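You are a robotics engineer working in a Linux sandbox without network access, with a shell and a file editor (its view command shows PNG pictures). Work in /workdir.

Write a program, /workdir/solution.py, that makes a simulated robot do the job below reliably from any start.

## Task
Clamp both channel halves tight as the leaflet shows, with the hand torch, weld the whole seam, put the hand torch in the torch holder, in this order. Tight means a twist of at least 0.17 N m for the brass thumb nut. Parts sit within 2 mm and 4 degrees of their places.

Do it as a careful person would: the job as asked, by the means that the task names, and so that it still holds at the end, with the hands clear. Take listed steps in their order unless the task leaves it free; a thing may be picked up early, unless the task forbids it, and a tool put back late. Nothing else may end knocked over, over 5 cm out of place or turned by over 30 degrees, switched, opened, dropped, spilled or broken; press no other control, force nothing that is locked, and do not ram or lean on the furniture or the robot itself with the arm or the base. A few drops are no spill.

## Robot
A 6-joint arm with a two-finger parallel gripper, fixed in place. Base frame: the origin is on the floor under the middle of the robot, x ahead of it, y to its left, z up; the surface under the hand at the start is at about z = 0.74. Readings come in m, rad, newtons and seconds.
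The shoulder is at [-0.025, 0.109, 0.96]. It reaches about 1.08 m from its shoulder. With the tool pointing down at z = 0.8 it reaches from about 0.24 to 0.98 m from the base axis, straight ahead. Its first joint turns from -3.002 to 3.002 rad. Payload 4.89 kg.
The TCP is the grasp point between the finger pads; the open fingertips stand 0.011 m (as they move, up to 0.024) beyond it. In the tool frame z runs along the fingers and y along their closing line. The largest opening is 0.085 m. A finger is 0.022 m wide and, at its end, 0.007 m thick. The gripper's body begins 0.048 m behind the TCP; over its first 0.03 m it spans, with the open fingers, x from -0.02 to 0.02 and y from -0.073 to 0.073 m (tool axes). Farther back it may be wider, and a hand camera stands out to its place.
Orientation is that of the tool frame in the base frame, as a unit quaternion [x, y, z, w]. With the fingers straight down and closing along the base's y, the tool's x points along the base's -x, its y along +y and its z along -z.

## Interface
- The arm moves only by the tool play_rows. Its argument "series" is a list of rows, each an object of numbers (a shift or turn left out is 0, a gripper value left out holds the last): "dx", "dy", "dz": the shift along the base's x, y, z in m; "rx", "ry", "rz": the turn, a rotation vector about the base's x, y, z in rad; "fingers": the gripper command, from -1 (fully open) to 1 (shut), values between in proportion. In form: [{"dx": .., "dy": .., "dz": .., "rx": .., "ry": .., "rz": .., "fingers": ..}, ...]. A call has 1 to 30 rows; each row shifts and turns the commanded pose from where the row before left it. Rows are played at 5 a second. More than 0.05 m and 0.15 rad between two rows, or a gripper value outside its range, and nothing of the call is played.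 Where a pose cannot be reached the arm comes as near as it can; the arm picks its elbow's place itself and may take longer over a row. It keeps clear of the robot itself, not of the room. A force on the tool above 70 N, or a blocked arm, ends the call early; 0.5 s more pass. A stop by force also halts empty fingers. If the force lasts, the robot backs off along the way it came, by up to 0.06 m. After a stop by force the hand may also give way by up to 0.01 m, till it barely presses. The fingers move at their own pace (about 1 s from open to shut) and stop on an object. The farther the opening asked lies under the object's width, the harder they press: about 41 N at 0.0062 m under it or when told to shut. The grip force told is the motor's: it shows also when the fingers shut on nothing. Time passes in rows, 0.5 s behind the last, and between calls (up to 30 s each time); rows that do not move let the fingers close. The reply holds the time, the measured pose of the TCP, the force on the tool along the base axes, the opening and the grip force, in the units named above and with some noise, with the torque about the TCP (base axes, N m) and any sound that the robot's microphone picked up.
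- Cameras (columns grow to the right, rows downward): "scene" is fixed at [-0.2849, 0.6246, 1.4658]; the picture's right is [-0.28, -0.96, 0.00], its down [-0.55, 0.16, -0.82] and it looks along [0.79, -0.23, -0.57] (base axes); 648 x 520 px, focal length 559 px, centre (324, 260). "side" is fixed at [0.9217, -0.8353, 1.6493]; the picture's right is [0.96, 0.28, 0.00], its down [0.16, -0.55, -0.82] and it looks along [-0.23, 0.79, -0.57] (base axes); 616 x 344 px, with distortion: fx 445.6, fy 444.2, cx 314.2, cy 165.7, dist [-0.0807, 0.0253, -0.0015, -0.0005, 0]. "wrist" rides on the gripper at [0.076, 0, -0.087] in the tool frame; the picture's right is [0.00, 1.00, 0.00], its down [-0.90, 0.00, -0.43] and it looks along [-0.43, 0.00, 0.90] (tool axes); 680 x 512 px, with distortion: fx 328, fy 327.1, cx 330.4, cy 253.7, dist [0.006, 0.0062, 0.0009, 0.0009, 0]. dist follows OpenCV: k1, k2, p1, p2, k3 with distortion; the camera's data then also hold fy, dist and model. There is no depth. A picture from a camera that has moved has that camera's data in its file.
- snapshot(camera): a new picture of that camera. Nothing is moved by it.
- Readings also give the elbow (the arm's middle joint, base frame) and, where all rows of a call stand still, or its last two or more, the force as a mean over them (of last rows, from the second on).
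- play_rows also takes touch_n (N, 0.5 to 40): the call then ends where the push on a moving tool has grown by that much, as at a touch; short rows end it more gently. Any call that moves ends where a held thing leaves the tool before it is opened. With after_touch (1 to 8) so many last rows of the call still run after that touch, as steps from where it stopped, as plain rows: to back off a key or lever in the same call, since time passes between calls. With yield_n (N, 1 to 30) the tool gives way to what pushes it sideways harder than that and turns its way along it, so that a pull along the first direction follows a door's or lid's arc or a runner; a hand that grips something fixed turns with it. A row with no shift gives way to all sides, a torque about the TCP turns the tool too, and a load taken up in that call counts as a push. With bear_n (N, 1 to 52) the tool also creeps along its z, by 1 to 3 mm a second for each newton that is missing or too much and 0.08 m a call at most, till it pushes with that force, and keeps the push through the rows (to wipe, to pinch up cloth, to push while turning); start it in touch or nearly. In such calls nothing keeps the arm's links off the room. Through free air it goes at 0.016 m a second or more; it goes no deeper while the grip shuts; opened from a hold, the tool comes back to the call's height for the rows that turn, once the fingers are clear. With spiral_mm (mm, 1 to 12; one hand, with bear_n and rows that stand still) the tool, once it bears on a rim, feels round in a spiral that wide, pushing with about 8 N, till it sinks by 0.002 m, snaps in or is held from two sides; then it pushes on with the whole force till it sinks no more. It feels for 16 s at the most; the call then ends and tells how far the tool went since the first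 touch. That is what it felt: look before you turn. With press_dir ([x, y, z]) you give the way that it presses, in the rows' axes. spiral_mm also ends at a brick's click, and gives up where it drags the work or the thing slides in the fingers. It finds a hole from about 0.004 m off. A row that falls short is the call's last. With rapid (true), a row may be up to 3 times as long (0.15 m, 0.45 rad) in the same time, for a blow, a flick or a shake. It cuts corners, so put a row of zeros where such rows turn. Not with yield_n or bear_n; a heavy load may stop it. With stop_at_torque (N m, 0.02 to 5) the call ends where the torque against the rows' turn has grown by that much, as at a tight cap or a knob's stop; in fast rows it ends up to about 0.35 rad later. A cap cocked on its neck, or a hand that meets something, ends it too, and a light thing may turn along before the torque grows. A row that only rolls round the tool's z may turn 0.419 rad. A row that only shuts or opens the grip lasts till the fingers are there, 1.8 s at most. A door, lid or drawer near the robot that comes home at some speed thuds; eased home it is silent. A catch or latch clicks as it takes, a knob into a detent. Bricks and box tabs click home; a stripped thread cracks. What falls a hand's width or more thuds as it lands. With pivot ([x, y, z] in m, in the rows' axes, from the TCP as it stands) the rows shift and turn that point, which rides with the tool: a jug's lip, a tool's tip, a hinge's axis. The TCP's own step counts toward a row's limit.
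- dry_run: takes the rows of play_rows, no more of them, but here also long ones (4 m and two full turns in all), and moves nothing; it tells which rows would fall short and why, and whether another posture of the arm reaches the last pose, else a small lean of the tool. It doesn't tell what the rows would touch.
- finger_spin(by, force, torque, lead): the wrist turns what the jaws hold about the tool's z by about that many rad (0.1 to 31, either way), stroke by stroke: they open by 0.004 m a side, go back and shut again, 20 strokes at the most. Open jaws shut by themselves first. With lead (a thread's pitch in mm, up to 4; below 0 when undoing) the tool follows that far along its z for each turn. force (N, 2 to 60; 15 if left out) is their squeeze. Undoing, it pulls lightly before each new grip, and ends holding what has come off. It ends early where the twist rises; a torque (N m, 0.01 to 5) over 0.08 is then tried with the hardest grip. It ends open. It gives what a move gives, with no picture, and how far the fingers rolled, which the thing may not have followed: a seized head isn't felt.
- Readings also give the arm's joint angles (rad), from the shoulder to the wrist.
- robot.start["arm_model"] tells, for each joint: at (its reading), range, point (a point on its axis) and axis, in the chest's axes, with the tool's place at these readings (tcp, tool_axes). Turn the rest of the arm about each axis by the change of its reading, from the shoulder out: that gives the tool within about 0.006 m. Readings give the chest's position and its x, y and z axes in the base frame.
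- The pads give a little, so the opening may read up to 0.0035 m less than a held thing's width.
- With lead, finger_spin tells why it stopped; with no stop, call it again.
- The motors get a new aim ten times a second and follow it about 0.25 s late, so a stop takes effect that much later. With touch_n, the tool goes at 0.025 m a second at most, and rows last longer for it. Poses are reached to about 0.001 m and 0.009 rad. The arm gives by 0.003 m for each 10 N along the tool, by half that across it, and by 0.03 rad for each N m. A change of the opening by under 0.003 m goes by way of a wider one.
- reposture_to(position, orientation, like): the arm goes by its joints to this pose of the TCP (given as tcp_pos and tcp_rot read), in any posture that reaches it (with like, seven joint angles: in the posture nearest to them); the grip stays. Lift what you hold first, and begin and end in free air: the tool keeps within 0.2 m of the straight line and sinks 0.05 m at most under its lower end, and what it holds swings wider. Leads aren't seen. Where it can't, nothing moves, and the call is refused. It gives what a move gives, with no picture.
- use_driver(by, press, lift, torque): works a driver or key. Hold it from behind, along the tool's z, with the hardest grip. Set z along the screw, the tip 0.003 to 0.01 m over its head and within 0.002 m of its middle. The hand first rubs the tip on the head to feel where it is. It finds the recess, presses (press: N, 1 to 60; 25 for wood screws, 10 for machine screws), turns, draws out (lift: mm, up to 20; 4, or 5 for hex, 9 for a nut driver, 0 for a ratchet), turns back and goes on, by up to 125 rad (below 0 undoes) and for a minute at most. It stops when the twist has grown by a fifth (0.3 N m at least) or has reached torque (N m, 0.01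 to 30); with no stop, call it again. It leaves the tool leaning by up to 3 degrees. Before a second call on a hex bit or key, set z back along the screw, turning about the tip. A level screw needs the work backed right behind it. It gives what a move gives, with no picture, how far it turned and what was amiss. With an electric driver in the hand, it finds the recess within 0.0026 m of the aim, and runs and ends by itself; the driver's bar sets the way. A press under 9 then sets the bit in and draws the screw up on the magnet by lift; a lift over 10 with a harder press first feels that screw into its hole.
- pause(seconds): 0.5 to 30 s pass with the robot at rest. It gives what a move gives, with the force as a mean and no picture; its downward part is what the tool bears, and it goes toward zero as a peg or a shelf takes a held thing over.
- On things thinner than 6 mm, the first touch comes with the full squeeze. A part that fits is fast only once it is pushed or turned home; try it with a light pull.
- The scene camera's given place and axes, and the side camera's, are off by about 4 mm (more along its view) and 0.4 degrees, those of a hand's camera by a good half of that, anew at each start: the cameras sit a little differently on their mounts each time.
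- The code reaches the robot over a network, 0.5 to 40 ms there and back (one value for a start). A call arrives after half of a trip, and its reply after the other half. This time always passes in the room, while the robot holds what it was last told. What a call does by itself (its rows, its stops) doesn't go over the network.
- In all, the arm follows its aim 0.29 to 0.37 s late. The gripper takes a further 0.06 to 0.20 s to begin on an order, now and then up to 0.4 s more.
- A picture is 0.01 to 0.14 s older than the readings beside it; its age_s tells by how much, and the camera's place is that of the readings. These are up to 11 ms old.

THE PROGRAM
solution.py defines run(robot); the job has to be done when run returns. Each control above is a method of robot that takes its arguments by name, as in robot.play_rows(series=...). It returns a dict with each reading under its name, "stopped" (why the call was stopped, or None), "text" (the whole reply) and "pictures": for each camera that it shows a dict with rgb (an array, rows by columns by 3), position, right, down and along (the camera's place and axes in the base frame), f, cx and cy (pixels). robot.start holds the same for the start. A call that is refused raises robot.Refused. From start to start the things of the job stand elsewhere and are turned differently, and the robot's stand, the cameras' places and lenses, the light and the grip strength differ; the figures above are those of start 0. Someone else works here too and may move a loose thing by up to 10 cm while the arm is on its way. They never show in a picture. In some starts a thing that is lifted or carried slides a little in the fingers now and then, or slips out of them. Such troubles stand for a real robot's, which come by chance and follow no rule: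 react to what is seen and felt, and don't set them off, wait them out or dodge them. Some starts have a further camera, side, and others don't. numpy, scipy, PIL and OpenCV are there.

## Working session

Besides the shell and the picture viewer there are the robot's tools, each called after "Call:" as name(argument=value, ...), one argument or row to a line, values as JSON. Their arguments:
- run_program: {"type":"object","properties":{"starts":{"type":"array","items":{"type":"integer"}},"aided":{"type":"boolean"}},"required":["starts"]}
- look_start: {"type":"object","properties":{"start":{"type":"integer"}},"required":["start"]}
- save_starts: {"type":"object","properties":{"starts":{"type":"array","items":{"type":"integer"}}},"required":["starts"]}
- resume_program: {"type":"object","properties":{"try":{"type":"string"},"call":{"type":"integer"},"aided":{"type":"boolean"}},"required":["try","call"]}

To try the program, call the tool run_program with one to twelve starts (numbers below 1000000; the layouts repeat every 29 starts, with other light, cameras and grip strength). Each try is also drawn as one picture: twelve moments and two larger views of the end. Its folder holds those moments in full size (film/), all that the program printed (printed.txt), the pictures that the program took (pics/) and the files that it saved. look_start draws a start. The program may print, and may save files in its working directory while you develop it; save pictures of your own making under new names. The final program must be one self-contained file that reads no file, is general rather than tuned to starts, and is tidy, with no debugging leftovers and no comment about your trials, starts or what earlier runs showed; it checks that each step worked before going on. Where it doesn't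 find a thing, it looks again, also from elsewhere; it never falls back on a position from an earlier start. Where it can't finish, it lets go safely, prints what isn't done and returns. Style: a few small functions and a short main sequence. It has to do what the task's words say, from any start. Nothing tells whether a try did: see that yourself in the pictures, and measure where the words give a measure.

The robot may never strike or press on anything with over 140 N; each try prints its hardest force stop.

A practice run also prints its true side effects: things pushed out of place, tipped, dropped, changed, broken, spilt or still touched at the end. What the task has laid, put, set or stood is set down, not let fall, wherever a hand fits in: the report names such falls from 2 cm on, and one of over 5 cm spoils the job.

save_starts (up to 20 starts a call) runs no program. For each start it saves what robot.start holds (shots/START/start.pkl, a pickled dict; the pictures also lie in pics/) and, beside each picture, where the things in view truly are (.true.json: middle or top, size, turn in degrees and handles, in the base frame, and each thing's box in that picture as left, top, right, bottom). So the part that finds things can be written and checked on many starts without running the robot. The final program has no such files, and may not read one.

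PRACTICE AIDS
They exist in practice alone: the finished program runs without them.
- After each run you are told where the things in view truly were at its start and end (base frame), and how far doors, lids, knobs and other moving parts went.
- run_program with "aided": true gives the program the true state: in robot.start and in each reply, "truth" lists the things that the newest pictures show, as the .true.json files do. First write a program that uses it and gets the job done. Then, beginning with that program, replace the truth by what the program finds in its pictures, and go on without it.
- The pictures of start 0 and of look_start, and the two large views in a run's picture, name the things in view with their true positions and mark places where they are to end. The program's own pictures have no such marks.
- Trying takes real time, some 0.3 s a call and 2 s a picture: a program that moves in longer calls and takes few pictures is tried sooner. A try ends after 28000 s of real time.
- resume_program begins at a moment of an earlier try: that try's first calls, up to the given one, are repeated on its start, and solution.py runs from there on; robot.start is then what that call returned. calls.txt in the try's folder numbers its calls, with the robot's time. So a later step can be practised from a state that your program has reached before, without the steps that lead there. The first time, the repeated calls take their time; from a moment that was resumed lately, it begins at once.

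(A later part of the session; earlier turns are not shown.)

View /workdir/v/a.png

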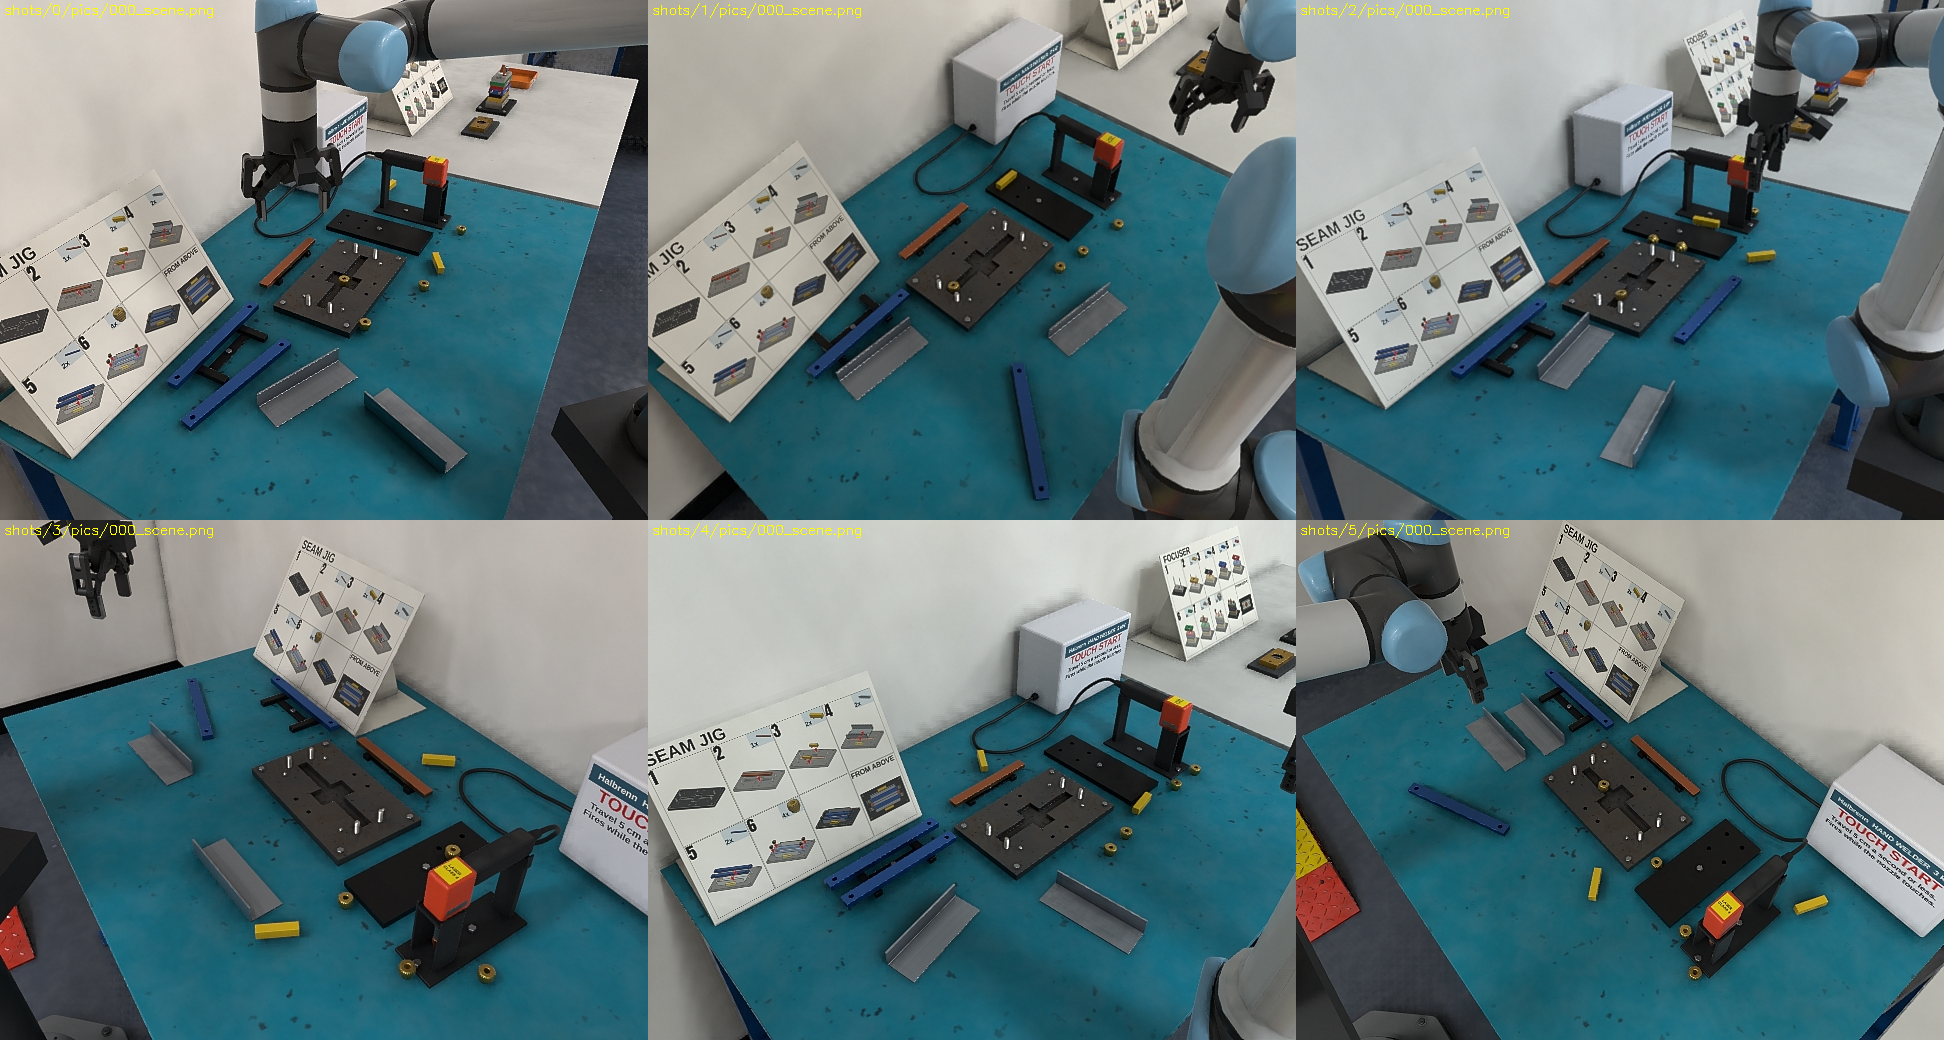

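View /workdir/v/b.png

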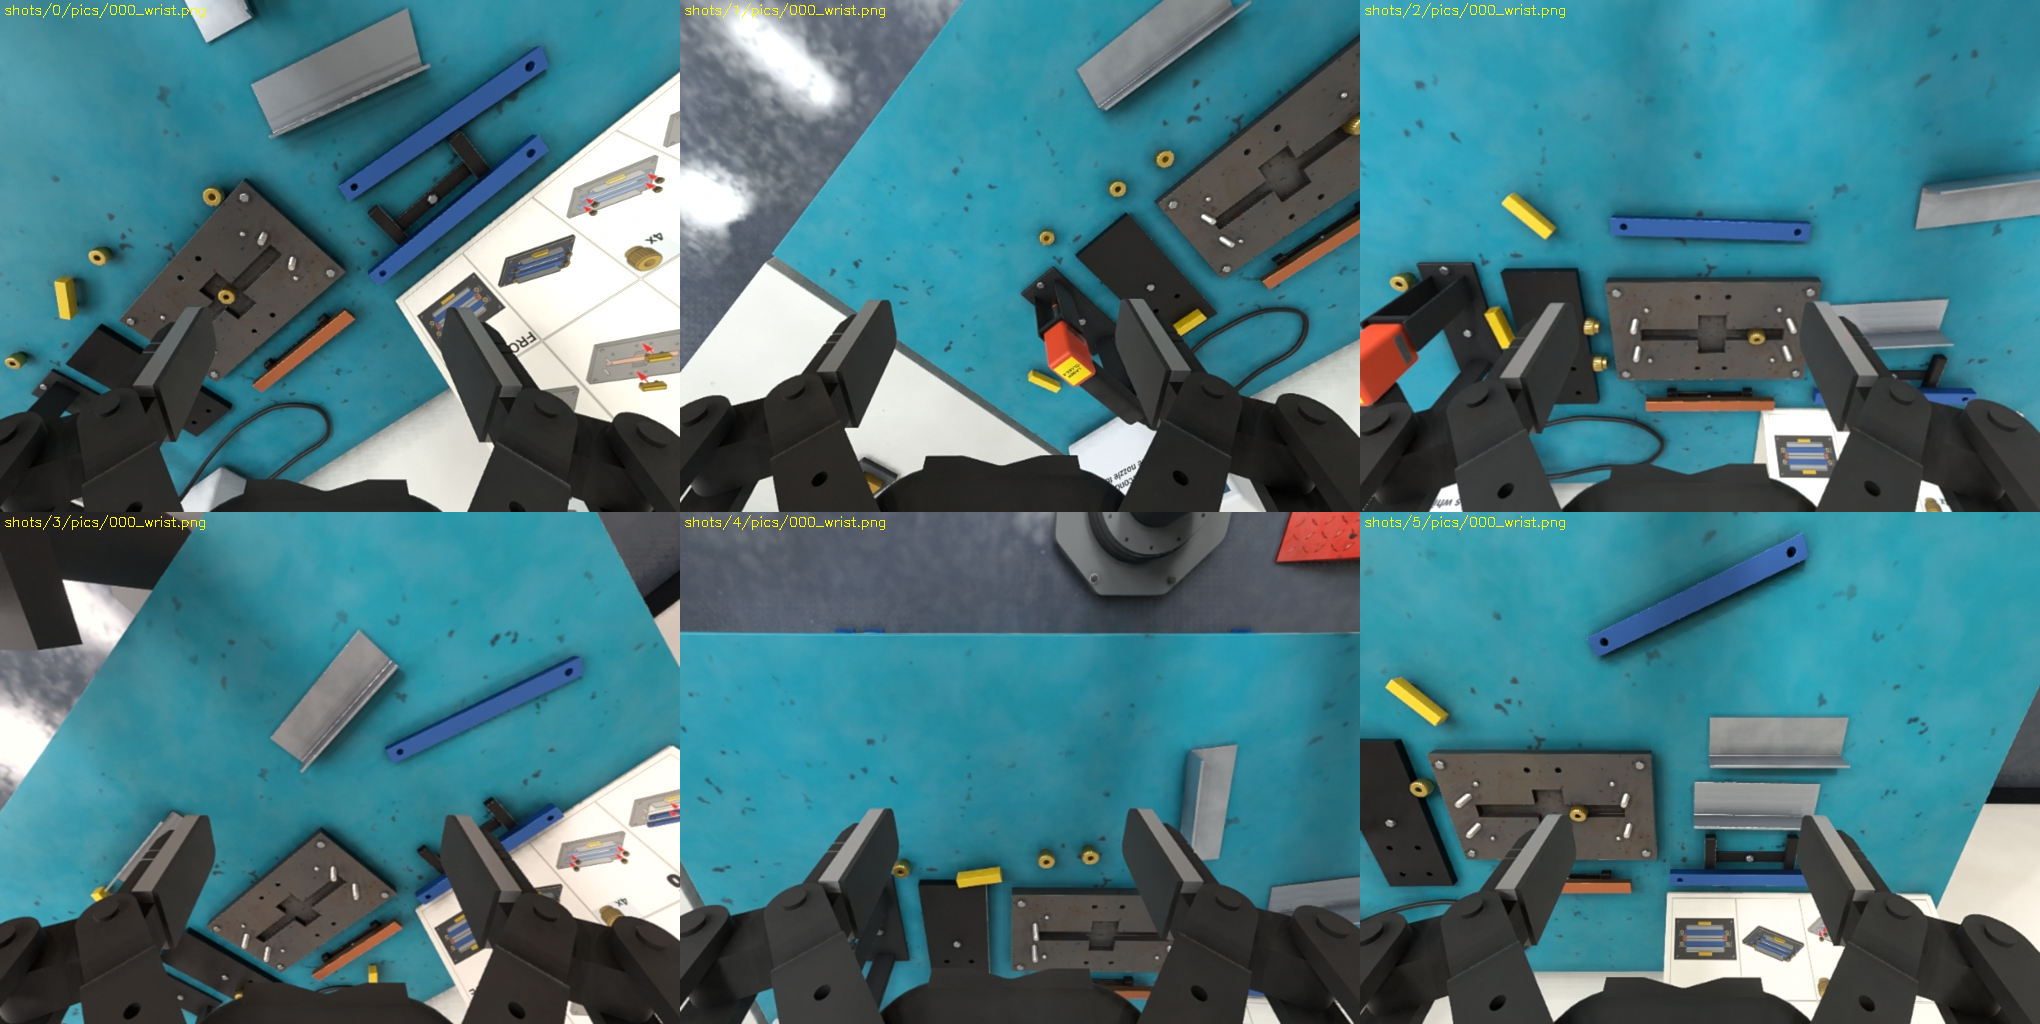

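```bash
cd /workdir; cat > truthlib.py <<'E'
import json,pickle,glob,numpy as np
def truth(s):
    T={}
    for f in glob.glob(f'/workdir/shots/{s}/pics/*.true.json'):
        for t in json.load(open(f))['things']:
            T[(t['name'],tuple(t.get('centre',t.get('top'))))]=t
    return [T[k] for k in sorted(T)]
def start(s): return pickle.load(open(f'/workdir/shots/{s}/start.pkl','rb'))
E
python3 - <<'E'
from truthlib import *
for s in range(29):
    T=truth(s); st=start(s)
    j=[t for t in T if t['name']=='seam jig'][0]
    c=np.array(j['centre']); a=np.radians(j['yaw']); R=np.array([[np.cos(a),np.sin(a)],[-np.sin(a),np.cos(a)]])
    print('==',s,j['centre'],j['yaw'],'robot',(R@(-c[:2])).round(2),'cam',(R@(st['pictures']['scene']['position'][:2]-c[:2])).round(2))
    out={}
    for t in T:
        if t['name'] in('seam jig','torch holder'): continue
        p=np.array(t.get('centre',t.get('top'))); q=R@(p-c)[:2]
        out.setdefault(t['name'].split()[-1] if t['name'][0]!='c' else 'cu',[]).append(f"({q[0]*1e3:.0f},{q[1]*1e3:.0f},{(p[2]-.74)*1e3:.0f} y{(t['yaw']-j['yaw']+180)%360-180:.0f}"+(f" T{t['tilt']}" if t.get('tilt') else '')+")")
    print('   ',' | '.join(k+' '+''.join(v) for k,v in out.items()))
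E
```

```text
== 0 [0.612, 0.329, 0.759] -45.0 robot [-0.2  -0.67] cam [-0.84 -0.43]
    bar (-327,29,6 y-10)(-280,116,18 y0) | nut (-100,-98,9 y75)(67,-153,9 y-118)(-4,-4,14 y18)(316,-155,9 y-172) | cu (0,134,17 y0) | torch (345,-0,89 y0) | leaflet (-367,261,133 y2) | stop (154,-153,11 y32)(431,84,11 y-4) | half (-275,-267,16 y69)(-288,-85,16 y-23)
== 1 [0.612, 0.329, 0.759] -45.0 robot [-0.2  -0.67] cam [-0.57 -0.47]
    bar (-216,-291,6 y48)(-280,64,18 y0) | nut (-87,-1,16 y-21 T15)(99,-130,9 y-102)(166,-142,9 y133)(282,-158,9 y-19) | cu (0,134,17 y0) | torch (345,-0,89 y0) | stop (225,115,15 y0)(476,47,11 y-76) | half (-289,-9,16 y-5)(32,-248,16 y-9)
== 2 [0.665, -0.15, 0.759] -90.0 robot [-0.15 -0.66] cam [-1.03 -0.58]
    bar (5,-157,6 y178)(-280,116,18 y0) | nut (400,-87,9 y5)(167,-13,11 y83 T90)(-62,-1,16 y-159 T15)(163,54,11 y92 T90) | cu (0,135,17 y0) | torch (345,1,89 y0) | stop (217,-176,11 y-47)(291,-15,11 y98) | half (-328,-191,16 y-173)(-238,-17,16 y3)
== 3 [0.576, 0.364, 0.759] -45.0 robot [-0.15 -0.66] cam [ 0.67 -0.47]
    bar (-402,-70,6 y-17)(-280,116,18 y0) | nut (209,-120,9 y-174)(347,-120,9 y-8)(231,67,21 y-25)(409,-39,9 y142) | cu (0,136,17 y0) | torch (345,1,89 y0) | stop (202,-231,11 y-118)(33,220,11 y-131) | half (-281,-209,16 y5)(74,-228,16 y-177)
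== 4 [0.715, -0.2, 0.759] -90.0 robot [-0.2  -0.72] cam [-0.67 -0.55]
    bar (-280,64,18 y0)(-280,116,18 y0) | nut (36,-155,9 y165)(94,-148,9 y-18)(291,-130,9 y-13)(367,-129,9 y39) | cu (0,135,17 y0) | torch (345,1,89 y0) | stop (185,-119,11 y10)(44,202,11 y-124) | half (-105,-223,16 y-82)(-322,-80,16 y11)
== 5 [0.765, -0.05, 0.759] -90.0 robot [-0.05 -0.76] cam [ 0.53 -0.42]
    bar (-192,-259,6 y23)(-280,116,18 y0) | nut (361,-125,9 y79)(298,-87,9 y169)(165,-35,9 y112)(-39,-1,16 y163 T15) | cu (0,135,17 y0) | torch (345,1,89 y0) | stop (126,-151,11 y-49)(406,120,11 y-111) | half (-300,-102,16 y0)(-281,-10,16 y-1)
== 6 [0.541, 0.399, 0.759] -45.0 robot [-0.1  -0.66] cam [-0.76 -0.29]
    bar (-281,54,18 y1)(-280,116,18 y0) | nut (202,-170,9 y90)(-67,108,11 y177 T90)(301,-96,9 y-83)(158,53,9 y-88) | cu (0,136,17 y0) | torch (345,1,89 y0) | stop (89,-130,11 y-148)(462,-16,11 y-50) | half (-146,-221,16 y139)(-288,-59,16 y26)
== 7 [0.576, 0.435, 0.759] -45.0 robot [-0.1  -0.71] cam [ 0.72 -0.63]
    bar (-279,64,18 y0)(-280,116,18 y0) | nut (152,-125,9 y120)(218,-179,9 y-97)(217,37,21 y-177)(407,-16,9 y-34) | cu (1,135,17 y0) | torch (346,1,89 y0) | stop (66,-183,11 y49)(-34,225,11 y-103) | half (-297,-17,16 y13)(-164,-116,16 y-2)
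== 8 [0.815, 0.0, 0.759] -90.0 robot [-0.   -0.82] cam [-0.68 -0.49]
    bar (-315,17,6 y-2)(-280,116,18 y0) | nut (240,-73,21 y-94)(223,-18,21 y-64)(215,74,21 y119)(40,224,9 y137) | cu (0,135,17 y0) | torch (345,1,89 y0) | stop (153,-15,11 y81)(225,115,15 y0) | half (112,-242,16 y-177)(-256,-132,16 y177)
== 9 [0.541, 0.4, 0.759] -45.0 robot [-0.1  -0.67] cam [ 0.95 -0.47]
    bar (-272,-66,6 y1)(-280,64,18 y0) | nut (-9,-9,16 y-168 T90)(122,-98,9 y-17)(221,-49,21 y124)(216,13,21 y-69) | cu (0,134,17 y0) | torch (346,1,89 y0) | stop (362,-175,11 y-74)(437,-20,11 y-138) | half (-262,-202,16 y59)(-260,-2,16 y-2)
== 10 [0.715, -0.1, 0.759] -90.0 robot [-0.1  -0.72] cam [-0.81 -0.36]
    bar (-330,-4,6 y5)(-280,116,18 y0) | nut (71,-125,9 y-175)(267,-118,9 y15)(35,-107,9 y-9)(153,-36,9 y-147) | cu (0,135,17 y0) | torch (345,1,89 y0) | stop (338,-165,11 y-49)(439,-76,11 y58) | half (-235,-278,16 y-37)(-206,-141,16 y-12)
== 11 [0.612, 0.47, 0.759] -45.0 robot [-0.1  -0.77] cam [-0.87 -0.24]
    bar (-298,-1,6 y-1)(-280,116,18 y0) | nut (166,-77,11 y-99 T90)(296,-144,9 y-80)(200,-43,21 y64)(288,50,9 y-16) | cu (-1,135,17 y0) | torch (344,1,89 y0) | stop (212,-178,11 y-75)(225,115,15 y0) | half (-279,-175,16 y-103)(-93,-200,16 y-100)
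== 12 [0.665, -0.25, 0.759] -90.0 robot [-0.25 -0.66] cam [-0.86 -0.57]
    bar (-286,23,6 y5)(-280,116,18 y0) | nut (-38,-150,9 y-25)(-21,-99,9 y-168)(299,-91,11 y-81 T90)(418,-12,9 y-118) | cu (0,135,17 y0) | torch (345,1,89 y0) | stop (54,-171,11 y84)(-60,227,11 y-100) | half (-93,-280,16 y-173)(-294,-141,16 y-29)
== 13 [0.665, -0.15, 0.759] -90.0 robot [-0.15 -0.66] cam [-0.86 -0.27]
    bar (-280,64,18 y0)(-281,117,18 y3) | nut (176,-183,9 y16)(100,-168,9 y-136)(339,-123,9 y39)(299,-2,12 y104 T161) | cu (0,135,17 y0) | torch (345,1,89 y0) | stop (159,-94,11 y70)(350,132,11 y-166) | half (-78,-201,16 y-132)(-321,-16,16 y-19)
== 14 [0.541, 0.399, 0.759] -45.0 robot [-0.1  -0.66] cam [-0.83 -0.36]
    bar (-281,64,18 y0)(-280,116,18 y0) | nut (-107,-138,9 y-157)(91,-156,9 y13)(197,-179,9 y107)(433,21,9 y-12) | cu (0,136,17 y0) | torch (345,1,89 y0) | stop (35,-118,11 y177)(377,-177,11 y-67) | half (-233,-151,16 y114)(-263,-14,16 y0)
== 15 [0.506, 0.435, 0.759] -45.0 robot [-0.05 -0.67] cam [-0.79 -0.4 ]
    bar (-280,64,18 y0)(-280,116,18 y0) | nut (243,5,21 y121)(198,74,21 y-139)(390,-108,9 y-158)(413,11,9 y157) | cu (-0,134,17 y0) | torch (345,-0,89 y0) | stop (251,-173,11 y-50)(151,-13,11 y-87) | half (-114,-244,16 y-106)(-245,-59,16 y166)
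== 16 [0.612, 0.399, 0.759] -45.0 robot [-0.15 -0.71] cam [-1.06 -0.48]
    bar (-281,64,18 y0)(-280,116,18 y0) | nut (21,-112,9 y78)(-6,12,16 y96 T90)(251,-172,9 y77)(228,6,21 y50) | cu (-1,135,17 y0) | torch (344,1,89 y0) | stop (52,202,11 y-126)(464,6,11 y174) | half (-190,-151,16 y11)(-298,-14,16 y-9)
== 17 [0.665, 0.15, 0.759] -90.0 robot [ 0.15 -0.66] cam [-1.   -0.51]
    bar (-345,-39,6 y177)(-343,34,6 y-10) | nut (258,-153,9 y88)(105,-112,9 y107)(162,37,11 y89 T90)(213,41,21 y-126) | cu (0,135,17 y0) | torch (345,1,89 y0) | stop (169,-155,11 y-129)(-19,228,11 y-22) | half (-183,-283,16 y-1)(-309,-139,16 y-20)
== 18 [0.765, -0.1, 0.759] -90.0 robot [-0.1  -0.76] cam [-0.82 -0.33]
    bar (-344,76,18 y-180)(-332,129,18 y0) | nut (147,-175,9 y-33)(-10,-161,9 y-69)(297,-100,11 y-96 T90)(162,48,9 y118) | cu (0,135,17 y0) | torch (345,1,89 y0) | stop (58,-120,11 y-178)(443,45,11 y179) | half (-220,-241,16 y161)(-314,-54,16 y-34)
== 19 [0.765, -0.1, 0.759] -90.0 robot [-0.1  -0.76] cam [ 0.7  -0.63]
    bar (-280,64,18 y0)(-280,116,18 y0) | nut (-81,-147,9 y98)(338,-144,9 y110)(436,-26,9 y-145)(53,196,9 y18) | cu (0,135,17 y0) | torch (345,1,89 y0) | stop (141,-193,11 y-44)(265,-135,11 y25) | half (-250,-248,16 y80)(-319,-26,16 y5)
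== 20 [0.665, -0.1, 0.759] -90.0 robot [-0.1  -0.66] cam [ 0.41 -0.59]
    bar (-280,64,18 y0)(-313,122,18 y-8) | nut (259,-167,9 y61)(282,-133,9 y-146 T180)(229,-7,21 y-105)(9,11,14 y-171) | cu (0,135,17 y0) | torch (345,1,89 y0) | stop (199,-163,11 y71)(168,-12,11 y87) | half (71,-162,16 y168)(-338,-64,16 y-62)
== 21 [0.576, 0.435, 0.759] -45.0 robot [-0.1  -0.71] cam [-0.81 -0.87]
    bar (-172,-197,6 y-17)(-280,116,18 y0) | nut (20,-164,9 y-98)(28,-1,16 y12 T14)(243,-45,21 y25)(206,33,21 y-139) | cu (1,135,17 y0) | torch (345,1,89 y0) | stop (207,-176,11 y38)(466,-56,11 y13) | half (-369,-151,16 y-73)(-290,-10,16 y-4)
== 22 [0.765, -0.05, 0.759] -90.0 robot [-0.05 -0.76] cam [-1.07 -0.49]
    bar (-370,68,16 y-173 T5)(-280,116,18 y0) | nut (100,-140,9 y-66)(199,-122,9 y-36)(65,-97,9 y-26)(163,-24,9 y-177) | cu (-1,135,17 y-3) | torch (345,1,89 y0) | stop (461,-32,11 y97)(128,250,11 y-59) | half (-164,-250,16 y105)(-290,-93,16 y2)
== 23 [0.576, 0.435, 0.759] -45.0 robot [-0.1  -0.71] cam [-0.66 -0.29]
    bar (-318,-31,6 y-1)(-280,116,18 y0) | nut (158,-77,9 y76)(223,-42,21 y-161)(298,-112,12 y-153 T162)(291,6,9 y16) | cu (1,135,17 y0) | torch (346,1,89 y0) | stop (20,197,11 y-27)(452,-6,11 y75) | half (-223,-185,16 y78)(-10,-242,16 y-6)
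== 24 [0.612, 0.399, 0.759] -45.0 robot [-0.15 -0.71] cam [-0.86 -0.39]
    bar (-153,-59,6 y90)(-280,116,18 y0) | nut (89,-136,9 y-86)(28,-0,16 y-45 T14)(333,-128,9 y104)(49,196,9 y51) | cu (-1,135,17 y0) | torch (344,1,89 y0) | stop (8,-167,11 y162)(280,-175,11 y125) | half (-303,-235,16 y-90)(-281,-21,16 y-20)
== 25 [0.576, 0.364, 0.759] -45.0 robot [-0.15 -0.66] cam [-0.92 -0.88]
    bar (-279,64,18 y0)(-280,116,18 y0) | nut (-99,-143,9 y20)(25,-114,9 y57)(168,-76,11 y90 T90)(50,105,11 y-1 T90) | cu (1,135,17 y0) | torch (345,1,89 y0) | stop (267,-177,11 y36)(291,-103,11 y92) | half (-223,-209,16 y83)(-277,-30,16 y-8)
== 26 [0.765, -0.15, 0.759] -90.0 robot [-0.15 -0.76] cam [ 0.45 -0.53]
    bar (-280,64,18 y0)(-280,116,18 y0) | nut (96,-172,9 y-73)(279,-155,9 y-25)(227,-116,11 y0 T90)(437,-35,9 y-54) | cu (0,135,17 y0) | torch (345,1,89 y0) | stop (225,65,15 y0)(-27,224,11 y121) | half (-224,-159,16 y-66)(-296,-13,16 y7)
== 27 [0.541, 0.399, 0.759] -45.0 robot [-0.1  -0.66] cam [-0.86 -0.85]
    bar (-281,64,18 y0)(-280,116,18 y0) | nut (247,-76,21 y93)(213,45,21 y35)(297,-3,11 y93 T90)(390,35,9 y-79) | cu (0,136,17 y0) | torch (345,1,89 y0) | stop (134,-192,11 y-180)(224,115,15 y0) | half (-187,-194,16 y-122)(-316,-11,16 y5)
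== 28 [0.612, 0.329, 0.759] -45.0 robot [-0.2  -0.67] cam [-0.76 -0.52]
    bar (-280,64,18 y0)(-280,116,18 y0) | nut (34,-171,9 y27)(66,-127,9 y-111)(392,-110,9 y51)(228,60,21 y-123) | cu (0,134,17 y0) | torch (345,-0,89 y0) | stop (-47,212,11 y0)(225,115,15 y0) | half (-352,-74,16 y154)(-100,-230,16 y-30)
```

```bash
cd /workdir; cat > base.py <<'E'
import numpy as np, cv2, pickle
from scipy.spatial.transform import Rotation as Rot

def unit(v):
    v=np.asarray(v,float); return v/np.linalg.norm(v)
def Rz(a): return Rot.from_rotvec([0,0,a]).as_matrix()
DOWN=np.array([[-1.,0,0],[0,1,0],[0,0,-1]])
class Arm:
    def __init__(s,robot):
        s.r=robot; s.take(robot.start); s.p=s.pos.copy(); s.R=s.rot.copy(); s.n=0
    def take(s,rep):
        s.last=rep
        s.pos=np.array(rep['tcp_pos']); s.rot=Rot.from_quat(rep['tcp_rot']).as_matrix()
        return rep
    def rows(s,p,R,step=0.045,turn=0.14):
        d=np.asarray(p)-s.p; rv=Rot.from_matrix(R@s.R.T).as_rotvec()
        n=int(max(1,np.ceil(np.linalg.norm(d)/step),np.ceil(np.linalg.norm(rv)/turn)))
        return [dict(zip(('dx','dy','dz','rx','ry','rz'),map(float,np.r_[d,rv]/n))) for _ in range(n)]
    def go(s,p,R=None,fingers=None,step=0.045,still=0,**kw):
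        R=s.R if R is None else R
        rows=s.rows(p,R,step)+[{'dx':0.} for _ in range(still)]
        if fingers is not None: rows[0]['fingers']=fingers
        for i in range(0,len(rows),30):
            rep=s.take(s.r.play_rows(series=rows[i:i+30],**kw))
            if rep['stopped']: break
        s.p=np.array(p,float); s.R=R
        if rep['stopped']:
            print('STOP',rep['stopped']); s.p=s.pos.copy(); s.R=s.rot.copy()
        return rep
    def snap(s,cam='wrist'):
        return s.r.snapshot(camera=cam)['pictures'][cam]
E
cat > ex1.py <<'E'
def run(robot):
    a=Arm(robot)
    T=robot.start['truth']
    j=[t for t in T if t['name']=='seam jig'][0]
    c=np.array(j['centre']); c[2]=0.74; J=Rz(np.radians(j['yaw']))
    W=lambda x,y,z: c+J@np.array([x,y,z])/1000
    def ori(yaw,tilt):
        return J@Rz(np.radians(90+yaw))@Rot.from_rotvec([0,-np.radians(tilt),0]).as_matrix()@DOWN
    def view(cam,yaw,tilt):
        R=ori(yaw,tilt); p=W(*cam)-R@np.array([0.076,0,-0.087])
        r=a.go(p,R,still=2); print(r['text']); print(list(r['pictures']), p, a.pos-p)
        return a.snap()
    a.go(a.p+[0,0,0.05],fingers=-1)
    view((-367,-20,330),0,35)
    view((-367,40,300),0,35)
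    view((-470,70,290),0,35)
    view((-367,70,290),0,35)
    view((-260,70,290),0,35)
    view((-470,40,220),0,35)
    view((-367,40,220),0,35)
    view((-260,40,220),0,35)
    view((-260,-50,300),0,0)
    view((0,-60,250),0,0)
    view((0,-40,170),0,0)
    view((0,-40,300),0,0)
    view((340,-40,350),0,0)
    view((340,40,330),0,35)
E
cat base.py ex1.py > solution.py
```

```text
(no output)
```

Call:
run_program(
  starts=[4],
  aided=true,
)

```text
start 4: the program ran to its end; ended at 29 s after 29 calls; force stops 0; side effects: none; picture: runs/003_start4/film.png
truly, at the start (base frame, m): copper backing bar middle [0.85, -0.2, 0.757], turned -90.0 degrees; side stop middle [0.596, -0.385, 0.751], turned -80.0 degrees; steel channel half middle [0.492, -0.095, 0.756], turned -172.0 degrees; blue hold-down bar middle [0.779, 0.08, 0.758], turned -90.0 degrees; side stop middle [0.917, -0.244, 0.751], turned 146.0 degrees; steel channel half middle [0.635, 0.122, 0.756], turned -79.0 degrees; blue hold-down bar middle [0.831, 0.08, 0.758], turned -90.0 degrees; brass thumb nut middle [0.56, -0.236, 0.749], turned 75.0 degrees; brass thumb nut middle [0.586, -0.567, 0.749], turned -51.0 degrees; brass thumb nut middle [0.585, -0.491, 0.749], turned -103.0 degrees; brass thumb nut middle [0.567, -0.294, 0.749], turned -108.0 degrees; hand torch middle [0.716, -0.545, 0.829], turned -90.0 degrees; seam jig middle [0.715, -0.2, 0.759], turned -90.0 degrees; torch holder top [0.695, -0.545, 0.747], turned -90.0 degrees
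truly, at the end (base frame, m): copper backing bar middle [0.85, -0.2, 0.757], turned -90.0 degrees; side stop middle [0.596, -0.385, 0.751], turned -80.0 degrees; steel channel half middle [0.492, -0.095, 0.756], turned -172.0 degrees; blue hold-down bar middle [0.779, 0.08, 0.758], turned -90.0 degrees; side stop middle [0.917, -0.244, 0.751], turned 146.0 degrees; steel channel half middle [0.635, 0.122, 0.756], turned -79.0 degrees; blue hold-down bar middle [0.831, 0.08, 0.758], turned -90.0 degrees; brass thumb nut middle [0.56, -0.236, 0.749], turned 75.0 degrees; brass thumb nut middle [0.586, -0.567, 0.749], turned -51.0 degrees; brass thumb nut middle [0.585, -0.491, 0.749], turned -103.0 degrees; brass thumb nut middle [0.567, -0.294, 0.749], turned -108.0 degrees; hand torch middle [0.716, -0.545, 0.829], turned -90.0 degrees; seam jig middle [0.715, -0.2, 0.759], turned -90.0 degrees; torch holder top [0.695, -0.545, 0.747], turned -90.0 degrees; hand torch cable middle [0.936, -0.416, 0.773]
]
moment: [-0.04, 0.02, -0.01]
gripper_width: 0.0852
grasp_force: 0.0
joint angles: [-0.48, 0.579, 0.0, 1.436, 2.016, 1.571, -0.478]
elbow: [0.2727, -0.1022, 1.3183]
joints allow a turn about the tool's z of: [3.491, -2.443]
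chest position: [-0.0, 0.0002, 0.9601]
chest axes: [[1.0, -0.0001, 0.0], [0.0001, 1.0, 0.0], [0.0, 0.0, 1.0]]
[] [ 0.731 -0.2    0.903] [-0.0006  0.0017  0.0019]
clock: 22.9
tcp_pos: [0.7506, -0.2002, 0.826]
tcp_rot: [0.001, 1.0, 0.0, 0.0]
contact_force: [-0.7, 0.3, 0.2]
mean force: [0.19, -0.32, -0.71]
moment: [-0.02, 0.0, 0.01]
gripper_width: 0.0852
grasp_force: 0.0
joint angles: [-0.469, 0.712, 0.0, 1.435, 2.147, 1.571, -0.468]
elbow: [0.3102, -0.1196, 1.283]
joints allow a turn about the tool's z of: [3.491, -2.443]
chest position: [-0.0, 0.0002, 0.9601]
chest axes: [[1.0, 0.0, 0.0], [0.0, 1.0, 0.0], [0.0, 0.0, 1.0]]
[] [ 0.751 -0.2    0.823] [-0.0004 -0.0002  0.003 ]
clock: 24.6
tcp_pos: [0.7505, -0.2001, 0.9537]
tcp_rot: [0.001, 1.0, 0.0, 0.0]
contact_force: [0.1, 0.3, -0.2]
mean force: [-0.28, 0.15, 0.68]
moment: [0.02, -0.02, -0.02]
gripper_width: 0.0852
grasp_force: 0.0
joint angles: [-0.469, 0.579, 0.0, 1.3, 1.88, 1.571, -0.468]
elbow: [0.2736, -0.0971, 1.3167]
joints allow a turn about the tool's z of: [3.491, -2.443]
chest position: [-0.0, 0.0002, 0.9601]
chest axes: [[1.0, 0.0, 0.0], [0.0, 1.0, 0.0], [0.0, 0.0, 1.0]]
[] [ 0.751 -0.2    0.953] [-5.e-04 -1.e-04  7.e-04]
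clock: 27.3
tcp_pos: [0.7486, -0.54, 1.0031]
tcp_rot: [0.001, 1.0, 0.0, 0.0]
contact_force: [-0.7, 0.7, -0.4]
mean force: [-0.6, 0.21, 0.85]
moment: [0.01, 0.05, -0.02]
gripper_width: 0.0852
grasp_force: 0.1
joint angles: [-0.819, 1.166, 0.0, 0.101, 1.267, 1.571, -0.817]
elbow: [0.334, -0.2793, 1.128]
joints allow a turn about the tool's z of: [3.84, -2.094]
chest position: [-0.0, 0.0002, 0.9601]
chest axes: [[1.0, -0.0001, 0.0], [0.0001, 1.0, 0.0], [0.0, 0.0, 1.0]]
[] [ 0.751 -0.54   1.003] [-0.0024  0.      0.0001]
clock: 29.4
tcp_pos: [0.8634, -0.5412, 1.0412]
tcp_rot: [0.001, 0.953, 0.001, 0.302]
contact_force: [-0.2, 0.0, -0.1]
mean force: [0.74, 0.41, 0.24]
moment: [-0.01, -0.01, 0.0]
gripper_width: 0.0852
grasp_force: 0.1
joint angles: [-0.841, 1.03, 0.0, 0.494, 1.962, 1.127, -0.738]
elbow: [0.3064, -0.2685, 1.176]
joints allow a turn about the tool's z of: [3.665, -2.269]
chest position: [-0.0, 0.0002, 0.9601]
chest axes: [[1.0, 0.0, 0.0], [0.0, 1.0, 0.0], [0.0, 0.0, 1.0]]
[] [ 0.86715671 -0.54        1.04232558] [-0.00375671 -0.0012     -0.00112558]
```

```bash
cd /workdir; ls runs/003_start4 runs/003_start4/pics; cat runs/003_start4/calls.txt | head -8; python3 - <<'E'
import cv2,glob,numpy as np
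fs=sorted(glob.glob('runs/003_start4/pics/*wrist.png'))
print(fs)
ims=[cv2.rotate(cv2.imread(f),cv2.ROTATE_180) for f in fs[-14:]]
cv2.imwrite('v/a.png',np.vstack([np.hstack(ims[0:3]),np.hstack(ims[3:6])]))
cv2.imwrite('v/b.png',np.vstack([np.hstack(ims[6:9]),np.hstack(ims[9:12]),np.hstack(ims[12:14]+[ims[0]*0])]))
E
```

```text
runs/003_start4:
calls.txt
film
film.png
pics
printed.txt
solution.py

runs/003_start4/pics:
000_scene.json
000_scene.png
000_side.json
000_side.png
000_wrist.json
000_wrist.png
004_wrist.json
004_wrist.png
006_wrist.json
006_wrist.png
008_wrist.json
008_wrist.png
010_wrist.json
010_wrist.png
013_wrist.json
013_wrist.png
015_wrist.json
015_wrist.png
017_wrist.json
017_wrist.png
020_wrist.json
020_wrist.png
022_wrist.json
022_wrist.png
024_wrist.json
024_wrist.png
027_wrist.json
027_wrist.png
029_wrist.json
029_wrist.png
031_wrist.json
031_wrist.png
034_wrist.json
034_wrist.png
1 1.1 s play_rows
2 5.3 s play_rows
3 5.3 s snapshot
4 6.8 s play_rows
5 6.8 s snapshot
6 8.4 s play_rows
7 8.4 s snapshot
8 10.1 s play_rows
['runs/003_start4/pics/000_wrist.png', 'runs/003_start4/pics/004_wrist.png', 'runs/003_start4/pics/006_wrist.png', 'runs/003_start4/pics/008_wrist.png', 'runs/003_start4/pics/010_wrist.png', 'runs/003_start4/pics/013_wrist.png', 'runs/003_start4/pics/015_wrist.png', 'runs/003_start4/pics/017_wrist.png', 'runs/003_start4/pics/020_wrist.png', 'runs/003_start4/pics/022_wrist.png', 'runs/003_start4/pics/024_wrist.png', 'runs/003_start4/pics/027_wrist.png', 'runs/003_start4/pics/029_wrist.png', 'runs/003_start4/pics/031_wrist.png', 'runs/003_start4/pics/034_wrist.png']
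```

View /workdir/v/a.png

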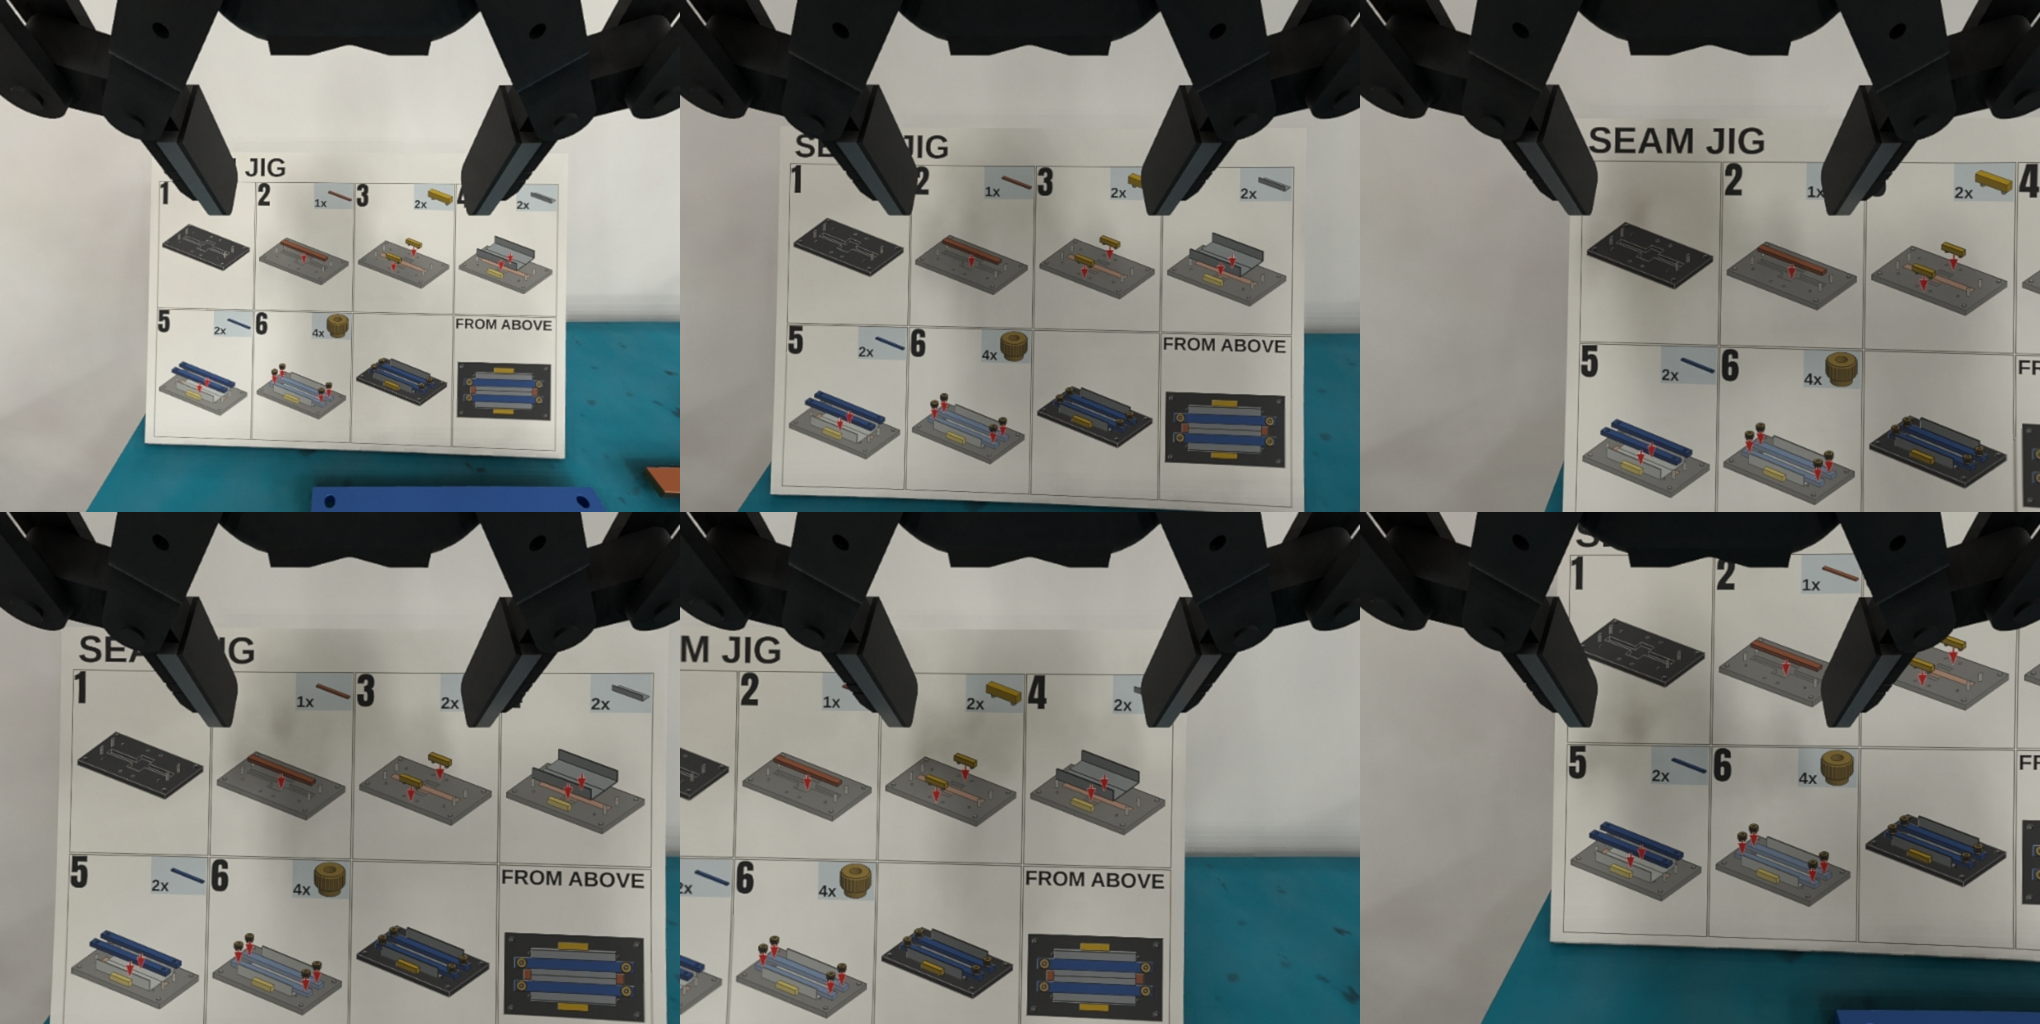

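View /workdir/v/b.png

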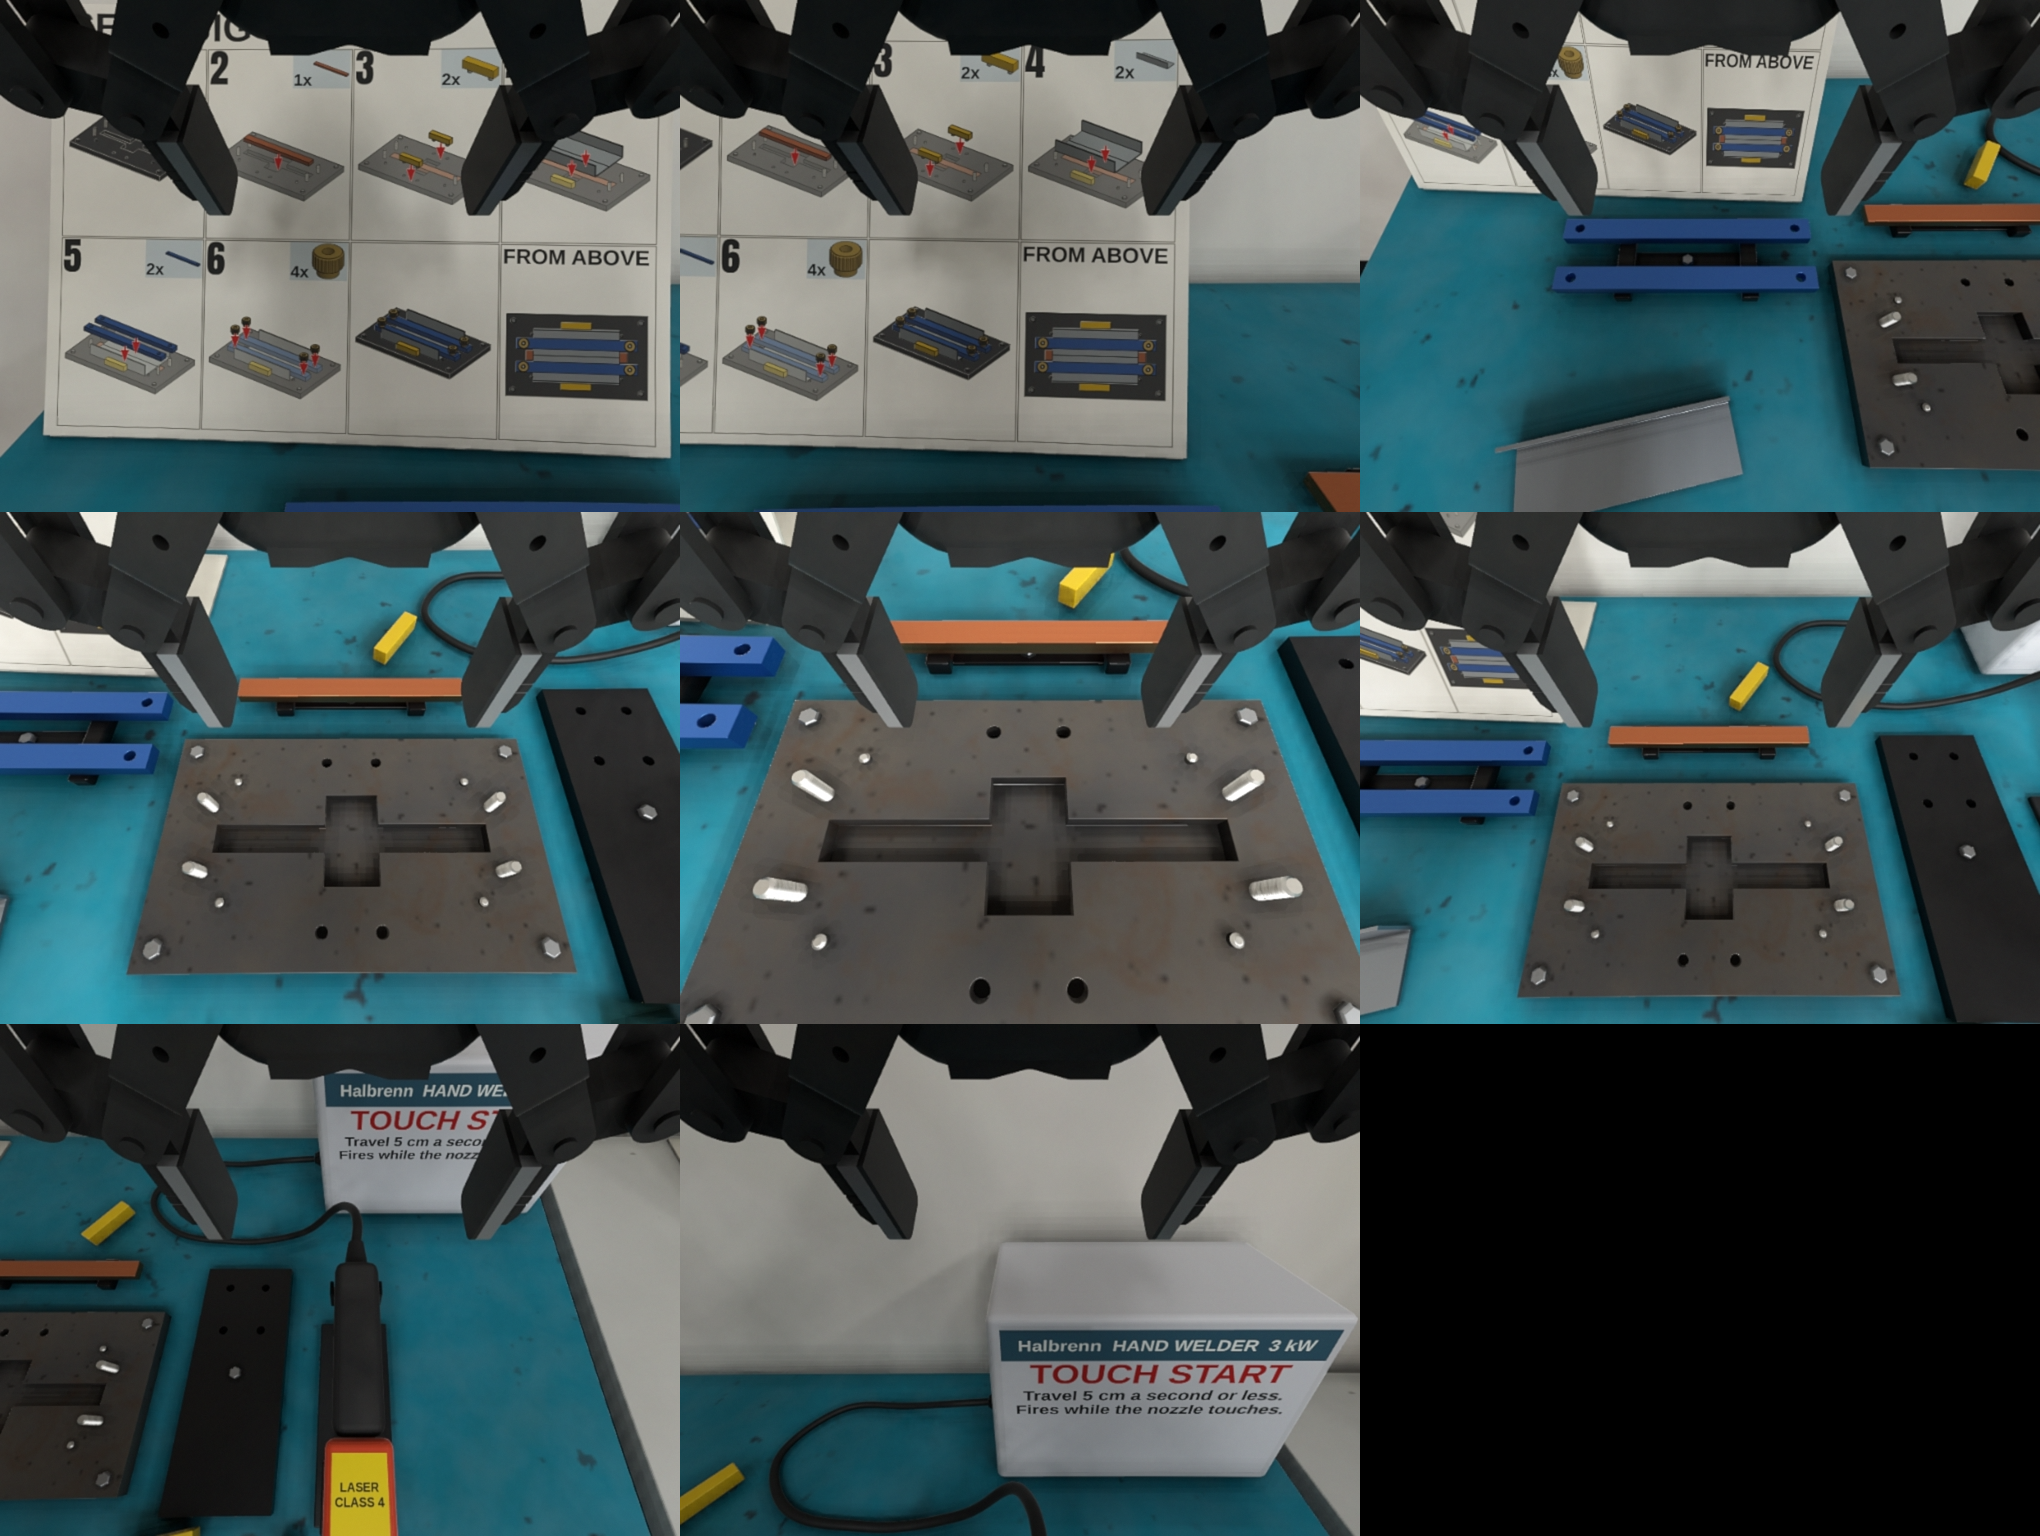

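```bash
cd /workdir; python3 - <<'E'
import cv2,glob,numpy as np
r=lambda f:cv2.rotate(cv2.imread('runs/003_start4/pics/'+f),cv2.ROTATE_180)
a=r('017_wrist.png'); b=r('010_wrist.png')
z=lambda i,x0,y0,x1,y1,s:cv2.convertScaleAbs(cv2.resize(i[y0:y1,x0:x1],None,fx=s,fy=s,interpolation=cv2.INTER_CUBIC),alpha=1.4)
cv2.imwrite('v/a.png',np.vstack([z(b,350,160,660,340,5),z(a,350,240,660,420,5)]))
E
```

```text
(no output)
```

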